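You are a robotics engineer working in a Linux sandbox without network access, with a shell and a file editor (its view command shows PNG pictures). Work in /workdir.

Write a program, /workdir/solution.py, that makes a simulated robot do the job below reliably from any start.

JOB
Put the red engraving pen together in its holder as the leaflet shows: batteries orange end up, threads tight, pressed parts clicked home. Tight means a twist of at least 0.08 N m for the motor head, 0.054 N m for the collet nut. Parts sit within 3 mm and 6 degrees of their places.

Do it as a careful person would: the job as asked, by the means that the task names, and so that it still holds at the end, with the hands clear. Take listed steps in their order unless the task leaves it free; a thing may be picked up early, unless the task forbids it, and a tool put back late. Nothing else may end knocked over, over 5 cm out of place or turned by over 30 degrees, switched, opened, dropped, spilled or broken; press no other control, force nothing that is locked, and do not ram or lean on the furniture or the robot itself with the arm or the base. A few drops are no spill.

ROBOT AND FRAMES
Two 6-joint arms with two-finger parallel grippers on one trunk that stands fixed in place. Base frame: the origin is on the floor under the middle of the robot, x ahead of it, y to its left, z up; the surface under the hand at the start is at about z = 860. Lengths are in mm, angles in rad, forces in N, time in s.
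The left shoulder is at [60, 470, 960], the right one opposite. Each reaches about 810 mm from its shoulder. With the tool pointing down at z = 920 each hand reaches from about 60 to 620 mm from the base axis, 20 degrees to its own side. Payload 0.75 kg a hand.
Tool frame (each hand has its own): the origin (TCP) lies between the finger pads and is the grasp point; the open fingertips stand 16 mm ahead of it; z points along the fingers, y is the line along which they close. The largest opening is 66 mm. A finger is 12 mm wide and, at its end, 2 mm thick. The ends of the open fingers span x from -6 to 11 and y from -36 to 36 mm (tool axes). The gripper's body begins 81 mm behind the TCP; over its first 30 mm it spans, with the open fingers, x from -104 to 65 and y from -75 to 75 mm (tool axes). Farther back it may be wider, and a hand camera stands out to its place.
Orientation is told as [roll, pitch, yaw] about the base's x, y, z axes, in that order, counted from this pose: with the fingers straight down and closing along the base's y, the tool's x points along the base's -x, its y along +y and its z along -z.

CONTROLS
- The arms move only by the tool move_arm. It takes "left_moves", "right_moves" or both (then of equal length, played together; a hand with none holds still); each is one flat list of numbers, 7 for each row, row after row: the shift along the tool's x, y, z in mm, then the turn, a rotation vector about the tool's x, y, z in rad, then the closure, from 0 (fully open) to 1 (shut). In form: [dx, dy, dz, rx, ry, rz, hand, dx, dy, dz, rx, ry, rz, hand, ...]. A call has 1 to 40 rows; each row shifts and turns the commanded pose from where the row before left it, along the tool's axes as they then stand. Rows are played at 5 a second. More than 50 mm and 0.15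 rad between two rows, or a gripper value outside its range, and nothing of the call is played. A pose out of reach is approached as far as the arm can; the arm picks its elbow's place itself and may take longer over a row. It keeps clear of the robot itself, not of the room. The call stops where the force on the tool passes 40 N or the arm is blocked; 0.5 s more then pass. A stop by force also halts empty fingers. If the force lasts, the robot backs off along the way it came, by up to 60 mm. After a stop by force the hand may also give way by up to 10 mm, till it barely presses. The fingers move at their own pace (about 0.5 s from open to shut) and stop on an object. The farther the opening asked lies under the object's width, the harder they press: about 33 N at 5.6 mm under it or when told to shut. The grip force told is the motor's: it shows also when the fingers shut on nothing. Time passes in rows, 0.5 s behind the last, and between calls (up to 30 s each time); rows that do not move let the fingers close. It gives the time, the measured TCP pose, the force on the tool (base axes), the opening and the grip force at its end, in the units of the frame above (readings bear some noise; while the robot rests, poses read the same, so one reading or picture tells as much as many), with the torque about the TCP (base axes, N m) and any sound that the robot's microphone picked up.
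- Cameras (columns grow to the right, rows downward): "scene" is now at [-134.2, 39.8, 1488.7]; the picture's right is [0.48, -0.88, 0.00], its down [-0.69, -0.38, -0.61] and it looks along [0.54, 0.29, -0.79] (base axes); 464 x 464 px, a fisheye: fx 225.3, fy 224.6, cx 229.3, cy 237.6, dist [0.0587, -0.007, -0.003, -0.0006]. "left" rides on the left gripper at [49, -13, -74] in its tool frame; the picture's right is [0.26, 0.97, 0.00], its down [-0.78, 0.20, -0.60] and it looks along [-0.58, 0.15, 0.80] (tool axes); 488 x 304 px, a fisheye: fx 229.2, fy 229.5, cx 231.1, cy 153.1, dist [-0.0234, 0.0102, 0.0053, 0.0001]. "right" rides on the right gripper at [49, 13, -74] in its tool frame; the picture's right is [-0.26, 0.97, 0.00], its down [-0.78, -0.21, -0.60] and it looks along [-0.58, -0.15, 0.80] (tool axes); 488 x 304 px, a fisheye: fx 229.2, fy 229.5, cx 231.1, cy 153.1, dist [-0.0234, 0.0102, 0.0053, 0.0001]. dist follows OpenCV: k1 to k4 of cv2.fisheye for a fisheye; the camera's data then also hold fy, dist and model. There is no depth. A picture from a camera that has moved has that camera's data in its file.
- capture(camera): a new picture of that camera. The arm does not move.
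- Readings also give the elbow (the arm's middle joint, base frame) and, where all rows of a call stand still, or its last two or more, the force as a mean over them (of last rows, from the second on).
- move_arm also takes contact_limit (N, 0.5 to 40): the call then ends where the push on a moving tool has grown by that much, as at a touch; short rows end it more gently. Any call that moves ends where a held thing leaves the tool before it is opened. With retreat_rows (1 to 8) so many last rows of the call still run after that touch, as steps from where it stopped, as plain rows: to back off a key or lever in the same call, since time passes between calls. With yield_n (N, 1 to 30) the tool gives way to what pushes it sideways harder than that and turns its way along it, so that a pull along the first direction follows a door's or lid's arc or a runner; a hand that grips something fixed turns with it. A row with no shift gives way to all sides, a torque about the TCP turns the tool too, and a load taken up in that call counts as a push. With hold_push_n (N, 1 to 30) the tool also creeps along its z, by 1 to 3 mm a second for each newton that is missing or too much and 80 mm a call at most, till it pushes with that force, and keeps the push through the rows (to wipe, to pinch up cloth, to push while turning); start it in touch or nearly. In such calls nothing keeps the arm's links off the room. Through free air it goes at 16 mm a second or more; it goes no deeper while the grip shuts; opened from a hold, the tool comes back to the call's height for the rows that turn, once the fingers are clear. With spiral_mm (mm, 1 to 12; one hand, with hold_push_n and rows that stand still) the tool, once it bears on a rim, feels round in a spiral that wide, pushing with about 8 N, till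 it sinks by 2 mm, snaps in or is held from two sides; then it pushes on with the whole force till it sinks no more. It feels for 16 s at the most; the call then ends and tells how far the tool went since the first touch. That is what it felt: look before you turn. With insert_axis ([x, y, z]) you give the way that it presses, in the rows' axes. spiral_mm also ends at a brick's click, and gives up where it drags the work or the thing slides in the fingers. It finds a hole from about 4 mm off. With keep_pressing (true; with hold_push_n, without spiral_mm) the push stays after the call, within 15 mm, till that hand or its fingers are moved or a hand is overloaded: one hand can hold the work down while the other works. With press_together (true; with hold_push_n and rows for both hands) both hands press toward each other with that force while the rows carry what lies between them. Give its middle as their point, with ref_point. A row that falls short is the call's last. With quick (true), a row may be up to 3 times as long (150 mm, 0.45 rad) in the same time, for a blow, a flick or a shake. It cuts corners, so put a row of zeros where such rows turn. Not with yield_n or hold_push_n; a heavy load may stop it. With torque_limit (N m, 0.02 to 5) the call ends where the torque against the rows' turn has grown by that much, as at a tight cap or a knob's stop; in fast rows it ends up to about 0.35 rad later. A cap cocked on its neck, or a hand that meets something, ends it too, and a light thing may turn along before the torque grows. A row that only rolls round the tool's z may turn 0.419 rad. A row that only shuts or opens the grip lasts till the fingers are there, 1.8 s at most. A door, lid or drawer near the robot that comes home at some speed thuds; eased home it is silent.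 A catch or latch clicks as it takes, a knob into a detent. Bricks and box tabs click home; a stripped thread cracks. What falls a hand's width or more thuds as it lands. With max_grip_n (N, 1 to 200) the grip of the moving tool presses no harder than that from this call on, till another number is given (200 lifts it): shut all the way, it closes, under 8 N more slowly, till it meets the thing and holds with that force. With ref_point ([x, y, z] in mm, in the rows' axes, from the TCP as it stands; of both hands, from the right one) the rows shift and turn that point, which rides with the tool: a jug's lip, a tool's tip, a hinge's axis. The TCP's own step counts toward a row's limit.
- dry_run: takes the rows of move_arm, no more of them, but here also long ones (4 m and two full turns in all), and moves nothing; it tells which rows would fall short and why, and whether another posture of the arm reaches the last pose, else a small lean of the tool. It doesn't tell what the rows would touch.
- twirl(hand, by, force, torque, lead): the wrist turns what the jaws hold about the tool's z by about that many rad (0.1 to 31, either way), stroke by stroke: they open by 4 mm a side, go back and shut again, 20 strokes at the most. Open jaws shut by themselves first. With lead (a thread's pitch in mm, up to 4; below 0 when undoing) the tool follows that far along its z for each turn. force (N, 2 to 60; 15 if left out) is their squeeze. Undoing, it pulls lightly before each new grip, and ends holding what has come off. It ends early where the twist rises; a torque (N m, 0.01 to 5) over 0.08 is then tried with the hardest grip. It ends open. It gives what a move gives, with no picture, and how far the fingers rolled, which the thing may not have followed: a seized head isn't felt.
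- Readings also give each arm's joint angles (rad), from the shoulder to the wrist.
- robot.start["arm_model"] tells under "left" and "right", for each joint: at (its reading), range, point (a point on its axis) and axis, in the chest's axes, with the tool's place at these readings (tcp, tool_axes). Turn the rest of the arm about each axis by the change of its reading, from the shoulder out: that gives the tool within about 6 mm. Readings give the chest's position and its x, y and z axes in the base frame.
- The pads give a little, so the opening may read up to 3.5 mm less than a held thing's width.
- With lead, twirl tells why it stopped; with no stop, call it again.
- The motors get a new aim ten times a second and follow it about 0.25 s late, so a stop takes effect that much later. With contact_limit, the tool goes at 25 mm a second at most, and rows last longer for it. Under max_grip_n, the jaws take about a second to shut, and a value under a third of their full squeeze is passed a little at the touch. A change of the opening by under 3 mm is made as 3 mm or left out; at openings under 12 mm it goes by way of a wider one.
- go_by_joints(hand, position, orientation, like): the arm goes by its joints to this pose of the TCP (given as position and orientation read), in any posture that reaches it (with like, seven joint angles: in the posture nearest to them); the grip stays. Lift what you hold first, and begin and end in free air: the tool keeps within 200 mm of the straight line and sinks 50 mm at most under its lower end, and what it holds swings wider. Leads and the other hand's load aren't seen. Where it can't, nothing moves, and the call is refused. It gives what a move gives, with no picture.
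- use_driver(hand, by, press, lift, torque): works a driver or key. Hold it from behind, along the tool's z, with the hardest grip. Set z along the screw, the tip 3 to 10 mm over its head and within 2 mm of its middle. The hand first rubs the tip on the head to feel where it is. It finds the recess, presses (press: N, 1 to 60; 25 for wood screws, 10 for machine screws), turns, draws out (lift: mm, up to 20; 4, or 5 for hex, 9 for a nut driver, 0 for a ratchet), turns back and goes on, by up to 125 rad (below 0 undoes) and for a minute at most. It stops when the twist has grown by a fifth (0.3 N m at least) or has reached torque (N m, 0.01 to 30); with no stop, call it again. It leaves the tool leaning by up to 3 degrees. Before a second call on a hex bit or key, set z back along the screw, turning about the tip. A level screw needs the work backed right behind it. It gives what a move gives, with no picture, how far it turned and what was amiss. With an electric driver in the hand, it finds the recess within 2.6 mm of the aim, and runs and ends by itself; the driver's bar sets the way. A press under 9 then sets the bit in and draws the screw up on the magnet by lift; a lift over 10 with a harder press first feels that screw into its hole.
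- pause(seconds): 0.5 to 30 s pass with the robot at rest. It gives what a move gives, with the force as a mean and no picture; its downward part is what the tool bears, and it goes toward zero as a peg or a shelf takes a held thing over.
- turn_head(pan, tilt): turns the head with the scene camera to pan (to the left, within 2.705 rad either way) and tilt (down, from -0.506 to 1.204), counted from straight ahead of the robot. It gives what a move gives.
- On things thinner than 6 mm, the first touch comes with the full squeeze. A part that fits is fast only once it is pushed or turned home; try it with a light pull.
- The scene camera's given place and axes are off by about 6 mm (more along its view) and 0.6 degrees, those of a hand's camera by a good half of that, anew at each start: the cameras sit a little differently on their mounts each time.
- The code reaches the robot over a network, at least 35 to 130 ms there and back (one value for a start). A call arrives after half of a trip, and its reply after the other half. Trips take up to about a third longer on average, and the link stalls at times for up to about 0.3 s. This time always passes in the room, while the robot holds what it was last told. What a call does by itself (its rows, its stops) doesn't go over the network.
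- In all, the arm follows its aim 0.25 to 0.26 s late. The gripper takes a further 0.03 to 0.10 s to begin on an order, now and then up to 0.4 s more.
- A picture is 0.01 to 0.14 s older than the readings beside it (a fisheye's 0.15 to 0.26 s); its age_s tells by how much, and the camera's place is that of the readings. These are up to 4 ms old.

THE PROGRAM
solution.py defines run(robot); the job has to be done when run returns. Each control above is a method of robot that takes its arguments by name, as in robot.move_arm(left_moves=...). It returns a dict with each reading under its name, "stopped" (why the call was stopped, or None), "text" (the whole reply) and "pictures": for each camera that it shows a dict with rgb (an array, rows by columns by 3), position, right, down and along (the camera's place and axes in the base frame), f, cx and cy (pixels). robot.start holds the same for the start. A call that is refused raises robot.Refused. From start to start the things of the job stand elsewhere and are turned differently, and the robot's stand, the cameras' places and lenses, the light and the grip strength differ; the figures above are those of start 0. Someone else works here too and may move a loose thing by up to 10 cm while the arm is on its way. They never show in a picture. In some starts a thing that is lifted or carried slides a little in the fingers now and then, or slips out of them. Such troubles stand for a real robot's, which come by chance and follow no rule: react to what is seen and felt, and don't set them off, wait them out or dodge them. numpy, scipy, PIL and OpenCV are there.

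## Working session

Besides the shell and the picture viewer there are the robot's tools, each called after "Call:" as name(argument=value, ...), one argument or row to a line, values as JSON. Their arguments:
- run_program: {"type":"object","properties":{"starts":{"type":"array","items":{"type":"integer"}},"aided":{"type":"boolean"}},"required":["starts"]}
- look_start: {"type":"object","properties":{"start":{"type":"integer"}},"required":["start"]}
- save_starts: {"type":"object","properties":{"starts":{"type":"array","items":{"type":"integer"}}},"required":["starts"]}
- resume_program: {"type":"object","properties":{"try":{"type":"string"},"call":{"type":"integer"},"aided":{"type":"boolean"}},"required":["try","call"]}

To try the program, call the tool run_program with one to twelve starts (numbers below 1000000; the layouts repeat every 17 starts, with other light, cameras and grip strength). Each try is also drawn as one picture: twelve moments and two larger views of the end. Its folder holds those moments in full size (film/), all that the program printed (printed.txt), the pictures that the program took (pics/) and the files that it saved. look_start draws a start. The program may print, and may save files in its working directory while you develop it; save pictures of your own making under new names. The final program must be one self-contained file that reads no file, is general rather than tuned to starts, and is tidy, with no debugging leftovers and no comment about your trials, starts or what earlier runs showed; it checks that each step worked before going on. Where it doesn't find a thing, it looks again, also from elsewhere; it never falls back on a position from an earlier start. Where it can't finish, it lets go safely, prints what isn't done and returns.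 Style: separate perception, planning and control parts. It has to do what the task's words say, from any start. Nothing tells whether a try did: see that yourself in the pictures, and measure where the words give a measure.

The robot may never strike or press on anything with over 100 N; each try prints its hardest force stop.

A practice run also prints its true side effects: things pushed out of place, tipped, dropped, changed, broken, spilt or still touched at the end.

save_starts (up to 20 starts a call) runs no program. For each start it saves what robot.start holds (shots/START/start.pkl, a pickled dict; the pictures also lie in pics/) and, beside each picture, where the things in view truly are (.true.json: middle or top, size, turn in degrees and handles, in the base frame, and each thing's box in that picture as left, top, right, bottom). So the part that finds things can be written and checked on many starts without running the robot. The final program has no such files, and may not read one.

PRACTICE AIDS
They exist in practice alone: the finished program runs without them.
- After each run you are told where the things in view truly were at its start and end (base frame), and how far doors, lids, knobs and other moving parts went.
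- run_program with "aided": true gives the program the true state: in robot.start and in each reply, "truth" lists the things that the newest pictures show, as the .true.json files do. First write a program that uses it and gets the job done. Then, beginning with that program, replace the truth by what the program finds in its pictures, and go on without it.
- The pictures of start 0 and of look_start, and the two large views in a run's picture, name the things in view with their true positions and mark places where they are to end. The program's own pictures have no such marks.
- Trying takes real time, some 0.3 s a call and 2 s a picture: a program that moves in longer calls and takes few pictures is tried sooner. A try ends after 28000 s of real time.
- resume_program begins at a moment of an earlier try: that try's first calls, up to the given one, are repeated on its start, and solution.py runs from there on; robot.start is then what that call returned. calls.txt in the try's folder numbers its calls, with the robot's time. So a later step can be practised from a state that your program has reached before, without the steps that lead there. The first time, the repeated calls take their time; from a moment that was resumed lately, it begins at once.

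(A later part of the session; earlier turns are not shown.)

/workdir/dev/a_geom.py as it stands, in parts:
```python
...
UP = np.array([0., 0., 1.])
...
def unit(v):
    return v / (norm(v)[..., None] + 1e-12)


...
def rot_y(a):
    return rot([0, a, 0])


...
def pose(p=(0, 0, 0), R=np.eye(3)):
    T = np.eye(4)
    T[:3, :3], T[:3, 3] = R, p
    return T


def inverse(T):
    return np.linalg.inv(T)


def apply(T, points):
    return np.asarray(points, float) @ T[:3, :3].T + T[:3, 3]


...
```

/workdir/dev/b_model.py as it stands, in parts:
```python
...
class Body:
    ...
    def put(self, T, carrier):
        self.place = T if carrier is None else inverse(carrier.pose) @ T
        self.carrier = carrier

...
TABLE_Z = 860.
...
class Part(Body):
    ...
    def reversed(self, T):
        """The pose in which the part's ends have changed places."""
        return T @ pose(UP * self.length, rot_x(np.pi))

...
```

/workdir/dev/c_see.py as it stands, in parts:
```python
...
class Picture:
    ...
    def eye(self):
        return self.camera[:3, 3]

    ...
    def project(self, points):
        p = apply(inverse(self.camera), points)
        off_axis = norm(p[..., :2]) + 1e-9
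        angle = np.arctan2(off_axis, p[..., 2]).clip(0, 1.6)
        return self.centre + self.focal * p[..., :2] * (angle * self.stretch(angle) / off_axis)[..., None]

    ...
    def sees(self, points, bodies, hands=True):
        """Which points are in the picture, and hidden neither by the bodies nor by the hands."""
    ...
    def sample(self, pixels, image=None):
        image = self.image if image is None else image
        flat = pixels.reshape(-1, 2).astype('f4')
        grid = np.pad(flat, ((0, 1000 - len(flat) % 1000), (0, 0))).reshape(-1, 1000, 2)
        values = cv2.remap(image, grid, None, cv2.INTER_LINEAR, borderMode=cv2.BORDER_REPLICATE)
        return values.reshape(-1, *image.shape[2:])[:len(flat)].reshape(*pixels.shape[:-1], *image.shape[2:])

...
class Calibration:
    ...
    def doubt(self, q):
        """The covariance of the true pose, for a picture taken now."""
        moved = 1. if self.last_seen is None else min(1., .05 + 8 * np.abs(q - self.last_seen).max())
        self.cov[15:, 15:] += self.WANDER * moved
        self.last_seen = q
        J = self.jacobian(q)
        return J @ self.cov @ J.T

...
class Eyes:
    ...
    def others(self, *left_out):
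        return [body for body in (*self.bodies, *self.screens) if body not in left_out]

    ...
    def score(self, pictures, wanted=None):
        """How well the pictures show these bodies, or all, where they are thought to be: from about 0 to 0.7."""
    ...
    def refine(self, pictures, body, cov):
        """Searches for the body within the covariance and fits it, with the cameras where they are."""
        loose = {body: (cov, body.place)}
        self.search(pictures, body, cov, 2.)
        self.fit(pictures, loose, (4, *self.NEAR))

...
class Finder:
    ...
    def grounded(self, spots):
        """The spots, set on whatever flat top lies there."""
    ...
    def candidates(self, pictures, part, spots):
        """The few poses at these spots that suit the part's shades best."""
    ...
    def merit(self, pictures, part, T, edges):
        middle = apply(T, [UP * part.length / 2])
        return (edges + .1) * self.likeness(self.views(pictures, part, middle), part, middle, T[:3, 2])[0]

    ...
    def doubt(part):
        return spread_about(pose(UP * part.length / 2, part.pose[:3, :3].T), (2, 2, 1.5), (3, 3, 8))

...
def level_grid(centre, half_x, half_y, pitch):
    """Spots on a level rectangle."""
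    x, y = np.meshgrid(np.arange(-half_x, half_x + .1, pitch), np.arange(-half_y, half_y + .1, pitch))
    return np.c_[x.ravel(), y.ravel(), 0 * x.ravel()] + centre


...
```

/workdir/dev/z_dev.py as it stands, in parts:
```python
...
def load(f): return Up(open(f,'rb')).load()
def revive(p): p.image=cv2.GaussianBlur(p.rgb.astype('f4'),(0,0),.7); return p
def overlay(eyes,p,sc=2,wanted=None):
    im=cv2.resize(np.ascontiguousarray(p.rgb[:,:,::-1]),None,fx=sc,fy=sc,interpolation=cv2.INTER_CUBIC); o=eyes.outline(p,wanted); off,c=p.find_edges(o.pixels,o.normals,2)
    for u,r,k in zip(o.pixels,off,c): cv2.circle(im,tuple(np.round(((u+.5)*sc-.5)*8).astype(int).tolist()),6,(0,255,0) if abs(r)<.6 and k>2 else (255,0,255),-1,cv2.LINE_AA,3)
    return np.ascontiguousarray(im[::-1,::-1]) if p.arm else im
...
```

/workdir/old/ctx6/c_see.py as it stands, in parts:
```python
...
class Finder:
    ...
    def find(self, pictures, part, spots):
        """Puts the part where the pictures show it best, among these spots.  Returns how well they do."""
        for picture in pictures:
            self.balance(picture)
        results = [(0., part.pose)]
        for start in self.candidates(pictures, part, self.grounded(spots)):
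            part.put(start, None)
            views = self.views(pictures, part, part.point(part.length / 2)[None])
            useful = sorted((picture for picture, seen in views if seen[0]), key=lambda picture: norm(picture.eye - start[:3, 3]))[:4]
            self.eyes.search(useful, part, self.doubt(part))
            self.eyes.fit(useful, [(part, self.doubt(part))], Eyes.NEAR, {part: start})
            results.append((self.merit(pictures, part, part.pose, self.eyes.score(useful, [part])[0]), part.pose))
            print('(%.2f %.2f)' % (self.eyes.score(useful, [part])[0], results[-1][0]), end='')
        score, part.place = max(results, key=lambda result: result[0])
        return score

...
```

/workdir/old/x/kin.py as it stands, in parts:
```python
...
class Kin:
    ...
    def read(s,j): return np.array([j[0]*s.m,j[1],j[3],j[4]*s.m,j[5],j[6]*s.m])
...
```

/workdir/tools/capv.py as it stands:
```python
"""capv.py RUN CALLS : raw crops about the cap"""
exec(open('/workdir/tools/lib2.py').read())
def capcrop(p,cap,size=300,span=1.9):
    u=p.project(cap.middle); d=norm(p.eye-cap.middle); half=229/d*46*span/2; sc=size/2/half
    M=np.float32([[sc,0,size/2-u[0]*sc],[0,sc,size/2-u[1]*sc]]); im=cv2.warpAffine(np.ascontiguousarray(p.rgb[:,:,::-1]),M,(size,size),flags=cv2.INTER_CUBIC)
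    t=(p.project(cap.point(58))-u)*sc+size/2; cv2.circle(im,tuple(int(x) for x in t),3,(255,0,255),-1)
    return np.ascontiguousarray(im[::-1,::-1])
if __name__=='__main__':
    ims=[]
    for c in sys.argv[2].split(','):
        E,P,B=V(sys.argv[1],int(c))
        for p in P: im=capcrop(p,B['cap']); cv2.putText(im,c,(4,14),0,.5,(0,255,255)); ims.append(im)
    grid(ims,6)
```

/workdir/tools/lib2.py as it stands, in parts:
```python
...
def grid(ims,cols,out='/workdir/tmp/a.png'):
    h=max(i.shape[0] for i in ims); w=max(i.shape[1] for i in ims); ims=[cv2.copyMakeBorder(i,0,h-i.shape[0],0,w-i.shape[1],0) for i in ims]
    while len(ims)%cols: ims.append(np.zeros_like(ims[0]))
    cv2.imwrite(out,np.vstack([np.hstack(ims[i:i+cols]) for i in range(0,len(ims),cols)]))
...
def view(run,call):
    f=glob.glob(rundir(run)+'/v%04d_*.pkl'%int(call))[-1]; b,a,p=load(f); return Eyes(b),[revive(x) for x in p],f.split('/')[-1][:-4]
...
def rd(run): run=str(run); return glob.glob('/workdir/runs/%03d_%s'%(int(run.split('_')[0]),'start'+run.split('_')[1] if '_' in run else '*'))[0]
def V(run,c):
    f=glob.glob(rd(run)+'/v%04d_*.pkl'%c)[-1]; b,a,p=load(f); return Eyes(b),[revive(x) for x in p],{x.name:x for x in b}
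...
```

View /workdir/tmp/a.png

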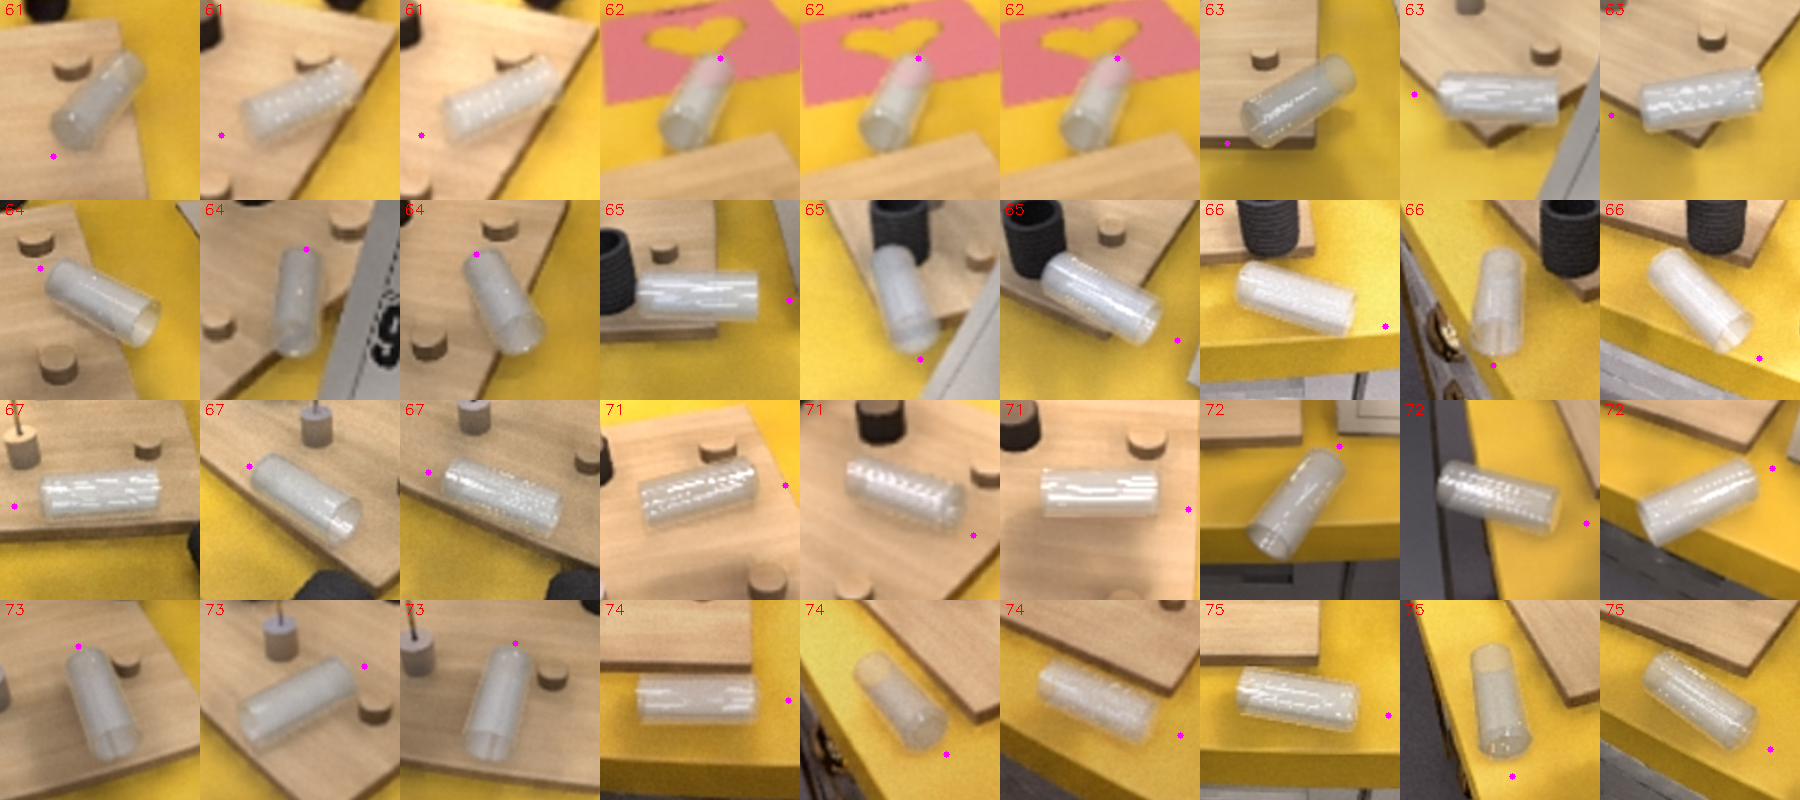

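```bash
cd /workdir && cat > tmp/capset.py <<'E'
exec(open('/workdir/tools/capv.py').read().split("if __name__")[0])
import copy
DATA=[]
for s in (61,62,63,64,65,66,67,71,72,73,74,75):
    J,seen,more,t=load(f'runs/053_start{s}/close.pkl'); cap=J.place.things['cap']
    if s in (65,66): cap.place=cap.reversed(cap.place)
    pics=[x for n,x in seen if n=='cap']
    DATA.append((str(s),J.place.eyes,cap,[revive(p) for p in pics[-1]+more]))
for run,calls,ck,flip in (('52_59',(30,32),0,1),('52_52',(32,34),0,0),('52_53',(31,33),0,0),('52_60',(30,33),0,0)):
    J,_=load(rd(run)+'/ck_0.pkl'); cap=J.place.things['cap']
    if flip: cap.place=cap.reversed(cap.place)
    DATA.append((run,J.place.eyes,cap,[V(run,c)[1][0] for c in calls]))
for run,call,flip in (('52_59',765,1),('52_59',813,0),('52_59',835,1),('52_59',912,0),('52_52',648,0),('52_53',681,0),('50_51',645,0)):
    E,P,B=V(run,call); cap=B['cap']
    if flip: cap.place=cap.reversed(cap.place)
    DATA.append((f'{run}@{call}',E,cap,P))
E
cat > tmp/t20.py <<'E'
exec(open('/workdir/tmp/capset.py').read())
np.set_printoptions(precision=2)
def warmth(p,pts):
    c=p.sample(p.project(pts))+10; return np.log(c[...,0]/c[...,2])
def ends(p,cap):
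    T=cap.pose; ax=T[:3,2]; view=unit(cap.middle-p.eye); side=unit(np.cross(ax,view)); up=np.cross(ax,side)
    disc=np.array([side*r*np.cos(a)+up*r*np.sin(a) for r in (2,4,5.5) for a in np.arange(12)*np.pi/6])
    out=[]
    for sg in (-1,1):
        c=cap.middle+ax*sg*22.5; cos=abs(unit(c-p.eye)@ax)
        D=np.median(warmth(p,c+disc)); Tb=np.median(warmth(p,cap.middle+ax*sg*6+disc))
        outw=unit(ax*sg-view*(view@ax*sg))
        G=np.median(warmth(p,c+np.array([side*14*np.cos(a)+outw*(10*cos+4)*np.sin(a) for a in np.linspace(0,np.pi,15)])))
        out.append((cos,D-Tb,G-Tb))
    return np.array(out)
for name,E,cap,P in DATA:
    s=name.ljust(10)
    for p in P:
        e=ends(p,cap); t=e[:,1]*e[:,2]/(e[:,2]**2+.1**2)
        s+=' | c%.1f %5.2f %5.2f'%(e[:,0].mean(),*t)
    print(s)
E
OMP_NUM_THREADS=1 python tmp/t20.py
```

```text
61         | c0.7  0.11  0.34 | c0.4  0.24  0.48 | c0.6  0.10  0.21 | c0.4  0.21  0.49 | c0.2  0.18  0.57
62         | c0.8  0.21  0.09 | c0.8  0.19  0.08 | c0.8  0.19  0.08 | c0.8  0.19  0.08 | c0.8  0.18  0.07
63         | c0.5  0.22  0.45 | c0.1  0.20  0.10 | c0.6  0.21  0.19 | c0.1  0.12  0.21 | c0.3  0.20  0.16
64         | c0.5  0.15  0.09 | c0.8  0.06  0.04 | c0.2  0.21  0.28 | c0.8  0.08  0.09 | c0.7  0.09  0.08
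65         | c0.2  0.24  0.19 | c0.8  0.06  0.00 | c0.2  0.10  0.48 | c0.4  0.11  0.07 | c0.7  0.10  0.02
66         | c0.3  0.64  0.05 | c0.8  0.13  0.06 | c0.1  0.37  0.15 | c0.5  0.16  0.05 | c0.6  0.12  0.05
67         | c0.1  0.27  0.46 | c0.6  0.14  0.11 | c0.3  0.30  0.63 | c0.3  0.21  0.12 | c0.6  0.23  0.07
71         | c0.1  0.54  0.75 | c0.5  0.23  0.43 | c0.5  0.17  0.26 | c0.1  0.35  0.54 | c0.6  0.22  0.48
72         | c0.5  0.02  0.07 | c0.3 -0.01  0.56 | c0.6  0.06  0.06 | c0.3  0.05  0.06 | c0.4  0.05  0.51
73         | c0.7  0.16  0.11 | c0.4  0.20  0.11 | c0.5  0.22  0.10 | c0.6  0.17  0.11 | c0.1 -0.02  0.48
74         | c0.1  0.10  0.37 | c0.7  0.33  0.19 | c0.3  0.23  0.14 | c0.3  0.07  0.49 | c0.6  0.28  0.21
75         | c0.2  0.09  0.37 | c0.6  0.24  0.16 | c0.2  0.21  0.18 | c0.5  0.15  0.28 | c0.6  0.23  0.16
52_59      | c0.6  0.12  0.08 | c0.1  1.03  0.03
52_52      | c0.1  0.11  0.28 | c0.6  0.24  0.25
52_53      | c0.1  0.18  0.28 | c0.6  0.27  0.25
52_60      | c0.8  0.04  0.07 | c0.2  0.30  0.29
52_59@765  | c0.2  0.84  0.08
52_59@813  | c0.2  0.23  0.32
52_59@835  | c0.2  0.81  0.15
52_59@912  | c0.2  0.20  0.21
52_52@648  | c0.2  0.24  0.23
52_53@681  | c0.4  0.19  0.07
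50_51@645  | c0.4  0.24  0.09
```

```bash
cd /workdir && cat > tmp/t21.py <<'E'
exec(open('/workdir/tmp/capset.py').read())
ims=[]
for name,E,cap,P in DATA:
    for p in (P[:2]+P[4:5]):
        im=capcrop(p,cap,150,1.6).astype('f4'); im=cv2.GaussianBlur(im,(0,0),2)
        c=im[...,2]-im[...,0]; lo=np.median(c[65:85,65:85]); g=((c-lo+10)*4).clip(0,255).astype('u1'); g=cv2.applyColorMap(g,cv2.COLORMAP_TURBO)
        cv2.putText(g,name,(2,11),0,.4,(255,255,255)); ims.append(g)
grid(ims,12)
E
OMP_NUM_THREADS=1 python tmp/t21.py
```

```text
(no output)
```

View /workdir/tmp/a.png

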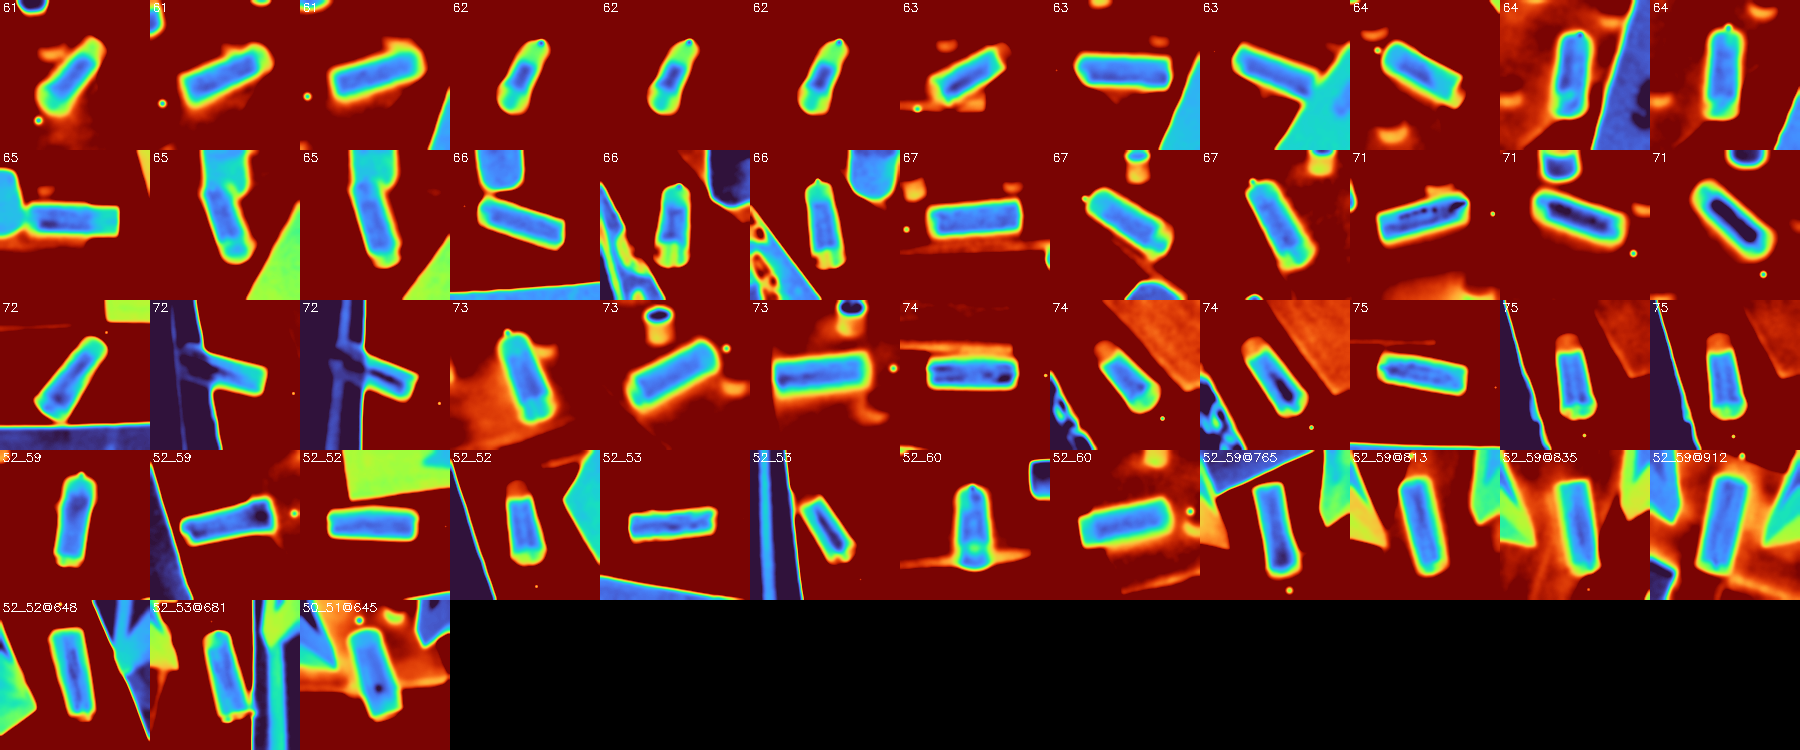

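```bash
cd /workdir && cat > tmp/t22.py <<'E'
exec(open('/workdir/tmp/capset.py').read())
D={n:(E,c,P) for n,E,c,P in DATA}; ims=[];ims2=[]
for n,i in (('75',1),('63',0),('52_52',1),('66',4),('67',4),('72',0)):
    E,cap,P=D[n]; im=capcrop(P[i],cap,300,1.3); f=cv2.GaussianBlur(im.astype('f4'),(0,0),2)
    c=f[...,2]-f[...,0]; ims.append(im); ims2.append(cv2.applyColorMap(((c+15)*1.5).clip(0,255).astype('u1'),cv2.COLORMAP_TURBO))
grid(ims+ims2,6)
E
OMP_NUM_THREADS=1 python tmp/t22.py
```

```text
(no output)
```

View /workdir/tmp/a.png

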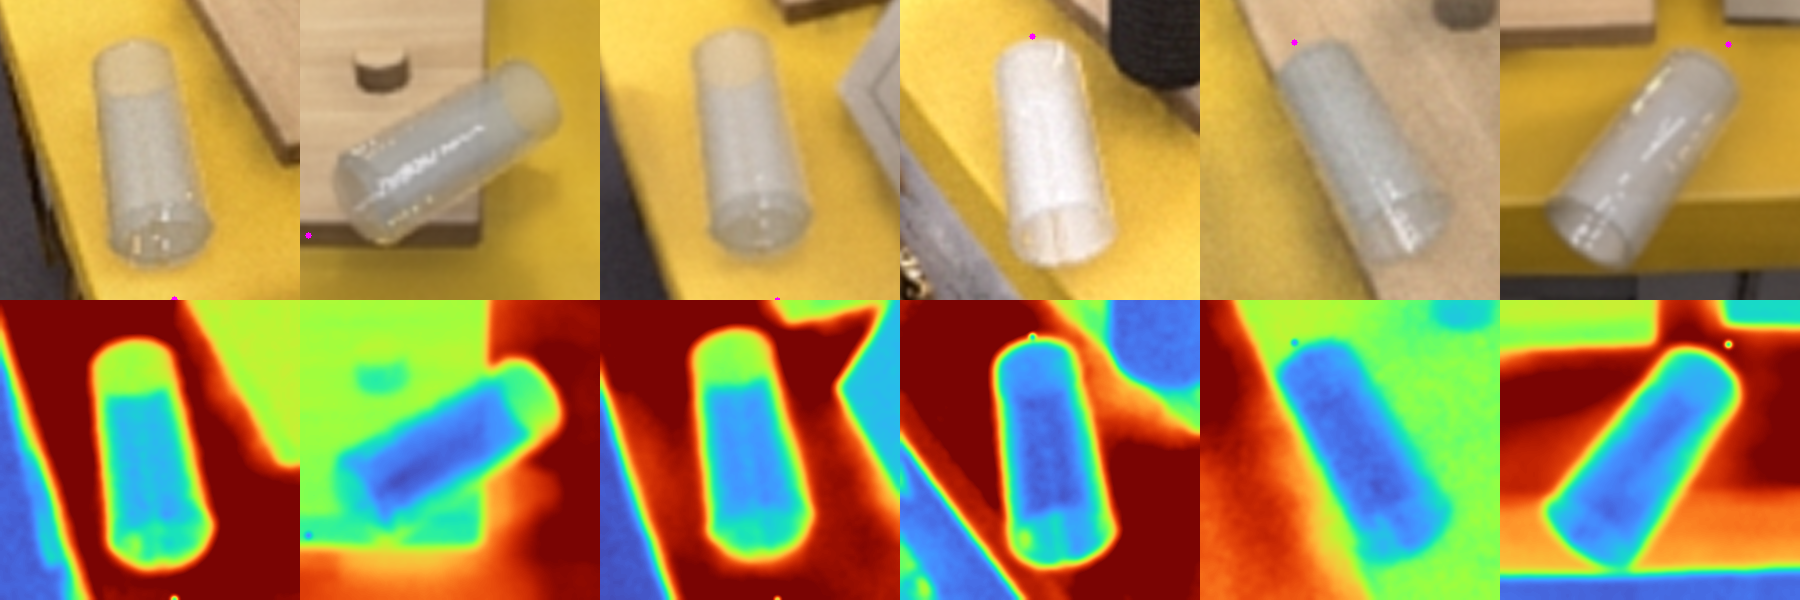

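```bash
cd /workdir && cat > tmp/t20.py <<'E'
exec(open('/workdir/tmp/capset.py').read())
def far_end(p,cap,E):
    sight=unit(cap.middle-p.eye); sign=np.sign(sight@cap.pose[:3,2]); axis=cap.pose[:3,2]*sign
    end=cap.middle+axis*(cap.length/2-.7); slant=unit(end-p.eye)@axis
    side=unit(np.cross(axis,sight)); up=np.cross(side,axis)*np.sign(np.cross(side,axis)@-sight)
    a=np.arange(16)*np.pi/8; ring=np.outer(np.cos(a),side)+np.outer(np.sin(a),up)
    disc=np.vstack([ring*4.5,ring*2]); back=16*slant/np.sqrt(1-slant**2)/2+7
    w=lambda pts:np.median(p.sample(p.project(pts))@[1,0,-1])
    D,T,G=w(end+disc),w(end-axis*back+disc*.7),w(end+axis*2+ring[:9]*14)
    return int(sign),slant,(D-T)/(G-T),G-T
rows=[]
for name,E,cap,P in DATA:
    s=name.ljust(10)
    for p in P:
        sg,c,t,g=far_end(p,cap,E); rows.append((sg,c,t,g))
        s+=' | %s c%.2f %5.2f g%3d'%('shut' if sg>0 else 'OPEN',c,t,g) if c>.25 else ' |'+' '*22
    print(s)
E
OMP_NUM_THREADS=1 python tmp/t20.py
```

```text
61         | OPEN c0.73  0.17 g138 | OPEN c0.46  0.29 g 71 | OPEN c0.72  0.17 g138 | OPEN c0.47  0.26 g 78 | OPEN c0.32  0.23 g 63
62         | shut c0.84  0.17 g122 | shut c0.85  0.17 g129 | shut c0.85  0.16 g134 | shut c0.85  0.16 g125 | shut c0.85  0.17 g126
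63         | OPEN c0.61  0.31 g143 |                       | OPEN c0.70  0.30 g150 | OPEN c0.26  0.17 g151 | shut c0.38  0.19 g148
64         | shut c0.63  0.11 g 65 | shut c0.81  0.04 g 52 | shut c0.32  0.31 g 67 | shut c0.80  0.11 g 68 | shut c0.72  0.09 g 56
65         | shut c0.30  0.38 g 52 | shut c0.82  0.04 g 11 | OPEN c0.34  0.22 g105 | shut c0.54  0.25 g 31 | shut c0.72  0.11 g 19
66         | shut c0.40  0.08 g149 | shut c0.81  0.11 g116 |                       | shut c0.62  0.09 g143 | shut c0.73  0.07 g153
67         |                       | shut c0.70  0.12 g 73 | OPEN c0.41  0.32 g 74 | shut c0.46  0.14 g 59 | shut c0.70  0.08 g 67
71         |                       | OPEN c0.58  0.28 g 63 | shut c0.58  0.17 g128 |                       | OPEN c0.62  0.28 g 70
72         | shut c0.63  0.11 g137 | OPEN c0.40 -3.67 g -1 | shut c0.71  0.09 g138 | shut c0.42  0.11 g169 | OPEN c0.48 -0.58 g -5
73         | shut c0.74  0.12 g 60 | shut c0.54  0.12 g 57 | shut c0.58  0.08 g 59 | shut c0.73  0.14 g 59 |                      
74         |                       | OPEN c0.76  0.42 g 93 | shut c0.39  0.23 g129 | OPEN c0.45  0.14 g122 | OPEN c0.66  0.36 g103
75         | OPEN c0.31  0.18 g124 | OPEN c0.72  0.31 g131 | shut c0.29  0.23 g148 | OPEN c0.56  0.23 g123 | OPEN c0.72  0.30 g130
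52_59      | shut c0.67  0.12 g 76 |                      
52_52      |                       | OPEN c0.71  0.29 g144
52_53      |                       | OPEN c0.66  0.36 g147
52_60      | shut c0.83  0.02 g 62 | shut c0.30  0.32 g 48
52_59@765  | shut c0.28  0.12 g 64
52_59@813  | OPEN c0.30  0.26 g 59
52_59@835  | shut c0.31  0.13 g 94
52_59@912  | OPEN c0.31  0.24 g 60
52_52@648  | OPEN c0.33  0.31 g127
52_53@681  | shut c0.57  0.07 g145
50_51@645  | shut c0.56  0.13 g 45
```

```bash
cd /workdir && sed -n '/^class Outline/,/^class Finder/p' dev/c_see.py
```

```text
class Outline:
    """The edge points of some bodies that a picture should show, with the solid bodies and the hands in the way."""

    def __init__(self, picture, bodies, solids, hands=True):
        eye, rows = picture.eye, []
        for body in bodies:
            T = body.pose
            rows += [(apply(T, points), tangents @ T[:3, :3].T, np.full(len(points), trust), np.full(len(points), body))
                     for shape in body.shapes for points, tangents, trust in shape.edges(apply(inverse(T), eye))]
        points, tangents, trust, owner = (np.concatenate(column) for column in zip(*rows))
        pixels, normals, seen = picture.trace(points, tangents)
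        seen &= picture.sees(points, solids, hands)
        crowding = (norm(picture.project(points + 2.5 * tangents) - pixels) / 3).clip(0, 1)
        self.points, self.tangents, self.trust, self.owner, self.pixels, self.normals = (
            column[seen] for column in (points, tangents, trust * crowding, owner, pixels, normals))

    def thin(self, most):
        every = len(self.points) // most + 1
        vars(self).update({name: column[::every] for name, column in vars(self).items()})

    def matches(self, picture, moves, blur):
        """How well the points lie on the picture's edges after each of these moves."""
        turns = moves[:, :3, :3].transpose(0, 2, 1)
        pixels, normals, usable = picture.trace(self.points @ turns + moves[:, None, :3, 3], self.tangents @ turns)
        return (picture.agreement(pixels, normals, blur) * usable) @ self.trust


def robust_weights(offsets, contrast, reach):
    return (contrast > 2) * (contrast / 10).clip(0, 1) / (1 + (offsets / (.3 * reach)) ** 2) / .6 ** 2


class Eyes:
    """Fits the models of the things to pictures.  `screens` only hide what lies behind them."""
    NEAR, FAR = (3, 2, 1.5, 1.5), (7, 5, 4, 3, 2, 1.5, 1.5)
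    DRAWS = np.random.default_rng(0).normal(size=(600, 6)) * np.linspace(0, 2, 600)[:, None]

    def __init__(self, bodies, screens=()):
        self.bodies, self.screens = bodies, screens

    def others(self, *left_out):
        return [body for body in (*self.bodies, *self.screens) if body not in left_out]

    def outline(self, picture, wanted=None):
        return Outline(picture, wanted or self.bodies, self.others())

    def score(self, pictures, wanted=None):
        """How well the pictures show these bodies, or all, where they are thought to be: from about 0 to 0.7."""
        total, weight = 0., 1.
        for picture in pictures:
            seen = self.outline(picture, wanted)
            offsets, contrast = picture.find_edges(seen.pixels, seen.normals, 2)
            match = picture.agreement(seen.pixels, seen.normals, .5) * np.exp(-offsets ** 2) * (contrast > 2)
            total, weight = total + match @ seen.trust, weight + seen.trust.sum()
        return total / weight

    def fit(self, pictures, loose, reaches=NEAR):
        """Moves the loose cameras and bodies until the models' edges lie on those of the pictures.

        `loose` gives for each picture or body a covariance, a body's in its own frame, and the pose about
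        which that holds.  Returns the covariance of each after the fit.
        """
        size = 6 * len(loose)
        for reach in reaches:
            H, b = np.zeros((size, size)), np.zeros(size)
            frames = [mover.base if isinstance(mover, Picture) else mover.pose for mover in loose]
            for picture in pictures:
                seen = self.outline(picture)
                offsets, contrast = picture.find_edges(seen.pixels, seen.normals, reach)
                pull = picture.sensitivity(seen.points, seen.pixels, seen.normals)
                J = np.hstack([np.hstack([pull, np.cross(seen.points - T[:3, 3], pull)])
                               * (self.carried(seen.owner, mover) - (mover is picture))[:, None]
                               for mover, T in zip(loose, frames)])
                weighted = J.T * seen.trust * robust_weights(offsets, contrast, reach)
                H, b = H + weighted @ J, b + weighted @ offsets
            for k, (T, (mover, (cov, home))) in enumerate(zip(frames, loose.items())):
                if isinstance(mover, Body):
                    home = T @ inverse(mover.place) @ home
                    cov = both(home[:3, :3]) @ cov @ both(home[:3, :3]).T
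                block, information = slice(6 * k, 6 * k + 6), np.linalg.inv(cov)
                H[block, block] += information
                b[block] += information @ twist_between(T, home)
            for mover, T, step in zip(loose, frames, np.linalg.solve(H, b).reshape(-1, 6)):
                if isinstance(mover, Body):
                    mover.place = mover.place @ inverse(T) @ nudged(T, step)
                else:
                    self.move_camera(mover, nudged(T, step))
        cov = np.linalg.inv(H)
        return {mover: cov[6 * k:6 * k + 6, 6 * k:6 * k + 6] for k, mover in enumerate(loose)}

    def refine(self, pictures, body, cov):
        """Searches for the body within the covariance and fits it, with the cameras where they are."""
        loose = {body: (cov, body.place)}
        self.search(pictures, body, cov, 2.)
        self.fit(pictures, loose, (4, *self.NEAR))

    def carried(self, owners, mover):
        """1 for each edge point that moves with this body, or with the hand of this picture."""
        carrier = mover.arm if isinstance(mover, Picture) else mover
        riders = {body for body in self.bodies if carrier is not None and body.rides_on(carrier)}
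        return np.array([owner in riders for owner in owners], float)

    @staticmethod
    def move_camera(picture, base):
        picture.base = base
        if picture.arm and picture.arm.latest is picture:
            picture.arm.pose = base

    def aim_camera(self, picture, widen=1.):
        """Finds the camera's pose within its doubt, from the things that it doesn't carry.  Returns score and covariance."""
        prior, eye = picture.base, picture.eye
        seen = self.outline(picture, [body for body in self.bodies if not body.rides_on(picture.arm)])
        if len(seen.points) < 30:
            return 0., picture.doubt
        seen.thin(160)
        middle = np.average(seen.points, 0, seen.trust)
        moves = np.array([prior @ inverse(nudged(prior, twist))
                          for twist in self.DRAWS @ np.linalg.cholesky(picture.doubt).T * widen])
        strays, pixel = np.array([apply(move, middle) for move in moves]) - eye, picture.project(middle)
        span = np.clip(2.5 * (picture.project(eye + strays) - pixel).std(0).max(), 6, 80)

        def pinned(at, chosen):
            """The chosen moves of the scene, turned about the eye so that its middle shows at that pixel."""
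            ray = picture.ray(at)
            return np.array([nudged(move, np.r_[0, 0, 0, swing(stray, ray)], eye)
                             for move, stray in zip(moves[chosen], strays[chosen])])

        blur, peaks = max(2., span // 20), []
        shifts = level_grid((0, 0, 0), span, span, blur)[:, :2]
        for move in pinned(pixel, slice(0, 450, int(700 / span))):
            pixels, normals, _ = picture.trace(apply(move, seen.points), seen.tangents @ move[:3, :3].T)
            scores = picture.agreement(pixels + shifts[:, None], normals, blur) @ seen.trust
            peaks.append((scores.max(), pixel + shifts[scores.argmax()]))
        starts = []
        for _, at in sorted(peaks, key=lambda peak: -peak[0])[:1 + int(span // 25)]:
            options = pinned(at, slice(None))
            scores = seen.matches(picture, options, blur) - .1 * (self.DRAWS ** 2).sum(1)
            starts += [inverse(move) @ prior for move in options[np.argsort(-scores)[:1 + int(span > 12)]]]
        results = []
        for start in starts:
            self.move_camera(picture, start)
            cov = self.fit([picture], {picture: (picture.doubt, prior)}, self.FAR)[picture]
            results.append((self.score([picture]), picture.base, cov))
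        score, base, cov = max(results, key=lambda result: result[0])
        self.move_camera(picture, base)
        return score, cov

    def search(self, pictures, body, cov, blur=1.2):
        """Moves the body to the pose that suits the pictures best, among poses spread as the covariance says."""
        twists = self.DRAWS @ np.linalg.cholesky(cov).T
        T, riders = body.pose, [other for other in self.bodies if other.rides_on(body)]
        moves = np.array([T @ nudged(np.eye(4), twist) for twist in twists]) @ inverse(T)
        scores = sum(self.outline(picture, riders).matches(picture, moves, blur) for picture in pictures)
        body.place = body.place @ nudged(np.eye(4), twists[np.argmax(scores - .1 * (self.DRAWS ** 2).sum(1))])

    def follow_slide(self, pictures, part):
        """Moves a held part along its length to where the most of its outline shows."""
        shifts = np.arange(-15, 15.1)
        scores = -.1 * abs(shifts)
        for picture in pictures:
            seen = Outline(picture, [part], [part], hands=False)
            points = seen.points + shifts[:, None, None] * part.pose[:3, 2]
            pixels, normals, usable = picture.trace(points, seen.tangents)
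            usable &= picture.sees(points.reshape(-1, 3), self.others(part)).reshape(usable.shape)
            scores += ((picture.agreement(pixels, normals, 1.2) - .25) * usable) @ seen.trust
        part.place = part.place @ pose(UP * shifts[scores.argmax()])

    def scan(self, pictures, wanted, attitudes, spots, cell, blur=1.2):
        """Tries the first of the wanted bodies, which bears the rest, in each attitude at each spot.

        Returns the best score and pose for each cell of spots, the best cell first.
        """
        cells, found = np.unique((spots - spots.min(0, initial=1e4)) // cell, axis=0, return_inverse=True)[1].ravel(), []
        others = self.others(*wanted)
        for here in (spots[cells == k] for k in set(cells)):
            middle, options = here.mean(0), []
            useful = sorted((picture for picture in pictures if picture.sees(here + 8 * UP, others).mean() > .5),
                            key=lambda picture: norm(picture.eye - middle))[:3]
            shifts = [picture.project(here) - picture.project(middle) for picture in useful]
            for attitude in attitudes if useful else ():
                wanted[0].put(shifted(attitude, middle), None)
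                outlines = [Outline(picture, wanted, wanted, hands=False) for picture in useful]
                scores = sum(picture.agreement(seen.pixels + shift[:, None], seen.normals, blur) @ seen.trust
                             for picture, seen, shift in zip(useful, outlines, shifts))
                scores = scores / (sum(seen.trust.sum() for seen in outlines) + 5)
                options.append((scores.max(), shifted(attitude, here[scores.argmax()])))
            found += sorted(options, key=lambda option: -option[0])[:1]
        return sorted(found, key=lambda option: -option[0])


class Finder:
```

```bash
cd /workdir && cat > tmp/t20.py <<'E'
exec(open('/workdir/tmp/capset.py').read())
def far_end(p,cap,E):
    board=E.bodies[0]
    sight=unit(cap.middle-p.eye); sign=np.sign(sight@cap.pose[:3,2]); axis=cap.pose[:3,2]*sign
    end=cap.middle+axis*(cap.length/2-.7); slant=unit(end-p.eye)@axis
    side=unit(np.cross(axis,sight)); up=np.cross(side,axis)*np.sign(np.cross(side,axis)@-sight)
    a=np.arange(16)*np.pi/8; ring=np.outer(np.cos(a),side)+np.outer(np.sin(a),up)
    disc=np.vstack([ring*4.5,ring*2]); back=16*slant/np.sqrt(1-slant**2)/2+7
    around=np.vstack([end+ring[:9]*r+axis*k for r in (14,19) for k in (-8,2)])
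    def ground(pts):
        hit=p.eye+(pts-p.eye)*((TABLE_Z+.5-p.eye[2])/(pts[:,2]-p.eye[2]))[:,None]
        free=p.sees(hit,[b for b in E.others(cap) if b is not board]); return np.where(free,p.sees(hit,[board]),-1)
    w=lambda pts:p.sample(p.project(pts))@[1,0,-1]
    kinds=ground(around); G=np.array([np.median(w(around)[kinds==k]) if (kinds==k).sum()>3 else np.nan for k in (0,1)]+[np.nan])
    tube=end-axis*back+disc*.7
    c0=np.nanmedian((w(tube)-.2*G[ground(tube)])/.8)
    g=G[ground(end+disc)]-c0
    return int(sign),slant,(np.nanmedian((w(end+disc)-c0)/g)-.2)/.8,np.nanmedian(g)
import warnings; warnings.simplefilter('ignore')
for name,E,cap,P in DATA:
    s=name.ljust(10)
    for p in P:
        sg,c,t,g=far_end(p,cap,E)
        s+=' | %s c%.2f %5.2f g%3.0f'%('shut' if sg>0 else 'OPEN',c,t,g) if c>.4 else ' |'+' '*22
    print(s)
E
OMP_NUM_THREADS=1 python tmp/t20.py
```

```text
61         | OPEN c0.73  0.31 g 79 | OPEN c0.46  0.31 g 84 | OPEN c0.72  0.06 g151 | OPEN c0.47  0.29 g 88 |                      
62         | shut c0.84  0.16 g161 | shut c0.85  0.16 g166 | shut c0.85  0.16 g172 | shut c0.85  0.16 g159 | shut c0.85  0.16 g164
63         | OPEN c0.61  0.25 g159 |                       | OPEN c0.70  0.31 g182 |                       |                      
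64         | shut c0.63  0.11 g 81 | shut c0.81  0.04 g 64 |                       | shut c0.80  0.11 g 84 | shut c0.72  0.09 g 70
65         |                       | shut c0.82  0.02 g 75 |                       | shut c0.54  0.15 g 77 | shut c0.72  0.04 g 72
66         |                       | shut c0.81  0.11 g146 |                       | shut c0.62  0.09 g179 | shut c0.73  0.07 g187
67         |                       | shut c0.70  0.13 g 85 | OPEN c0.41  0.33 g 90 | shut c0.46  0.15 g 70 | shut c0.70  0.09 g 71
71         |                       | OPEN c0.58  0.29 g 77 | shut c0.58  0.46 g 60 |                       | OPEN c0.62  0.29 g 87
72         | shut c0.63  0.11 g166 |                       | shut c0.71  0.10 g167 | shut c0.42  0.12 g192 | OPEN c0.48 42.32 g  0
73         | shut c0.74  0.12 g 73 | shut c0.54  0.12 g 70 | shut c0.58  0.09 g 69 | shut c0.73  0.14 g 73 |                      
74         |                       | OPEN c0.76  0.42 g117 |                       | OPEN c0.45  0.15 g141 | OPEN c0.66  0.36 g129
75         |                       | OPEN c0.72  0.31 g162 |                       | OPEN c0.56  0.26 g139 | OPEN c0.72  0.30 g162
52_59      | shut c0.67  0.14 g 96 |                      
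52_52      |                       | OPEN c0.71  0.30 g178
52_53      |                       | OPEN c0.66  0.67 g 98
52_60      | shut c0.83  0.02 g 76 |                      
52_59@765  |                      
52_59@813  |                      
52_59@835  |                      
52_59@912  |                      
52_52@648  |                      
52_53@681  | shut c0.57  0.09 g152
50_51@645  | shut c0.56  0.13 g 53
```

```bash
cd /workdir && ./pr 53_61 | grep -B3 -A1 'find sl' | head -12; cat > tmp/t23.py <<'E'
exec(open('/workdir/tools/lib2.py').read())
J,seen,more,t=load('runs/053_start61/close.pkl'); W=J.place; part=W.things['sleeve']; F=W.finder
pics=[revive(p) for p in [x for n,x in seen if n=='sleeve'][-1]]
W.bodies.remove(W.things['cap']); target=apply(W.board.pose,(117.4,-140.1,12.9)); ims=[]
def crop(p):
    o=overlay(W.eyes,p,4,[part])[::-1,::-1]; u=p.project(target)
    return cv2.warpAffine(np.ascontiguousarray(o),np.float32([[1,0,150-u[0]*4],[0,1,150-u[1]*4]]),(300,300))[::-1,::-1]
for start in F.candidates(pics,part,F.grounded(level_grid(target,12,12,1.5))):
    part.put(start,None); W.eyes.refine(pics,part,F.doubt(part)); e=W.eyes.score(pics,[part])
    print(apply(inverse(W.board.pose),part.middle),part.pose[:3,2],'%.2f %.2f'%(e,F.merit(pics,part,part.pose,e))); ims+=[crop(p) for p in pics]
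part.put(pose(target,rot_y(np.pi/2))@pose(-UP*14),None); W.eyes.refine(pics,part,F.doubt(part)); e=W.eyes.score(pics,[part])
print(apply(inverse(W.board.pose),part.middle),part.pose[:3,2],'%.2f %.2f'%(e,F.merit(pics,part,part.pose,e))); ims+=[crop(p) for p in pics]
grid(ims,6)
E
OMP_NUM_THREADS=1 python tmp/t23.py
```

```text
17-19 glance r ok 0.57 d223 t5 h82
19-22 glance r ok 0.51 d259 t5 h44
22-24 glance r ok 0.55 d222 t25 h13
24-24 find sleeve 0.21 edge 0.36 rel[117.4 -140.1 12.9] t90 h180 cpu13
24-27 glance r ok 0.54 d225 t25 h5
27-29 glance r ok 0.56 d223 t25 h5
29-29 find sleeve 0.23 edge 0.36 rel[110.3 -140.2 13.8] t6 h145
29-29 find cap 0.13 edge 0.17 rel[9.8 -165. 19. ] t90 h-36 cpu19
[ 110.1 -140.2   13.9] [-0.1  0.   1. ] 0.36 0.23
[ 111.8 -140.1   14. ] [-1.  0. -0.] 0.45 -0.02
[ 122.1 -141.2    9.1] [-0.2  0.1  1. ] 0.39 0.00
[ 120.5 -140.9   10.8] [-1.  0.  0.] 0.52 -0.26
[ 115.2 -140.2   13.4] [ 1. -0. -0.] 0.52 -0.18
[ 117.1 -140.5   12.4] [ 1. -0. -0.] 0.53 -0.26
```

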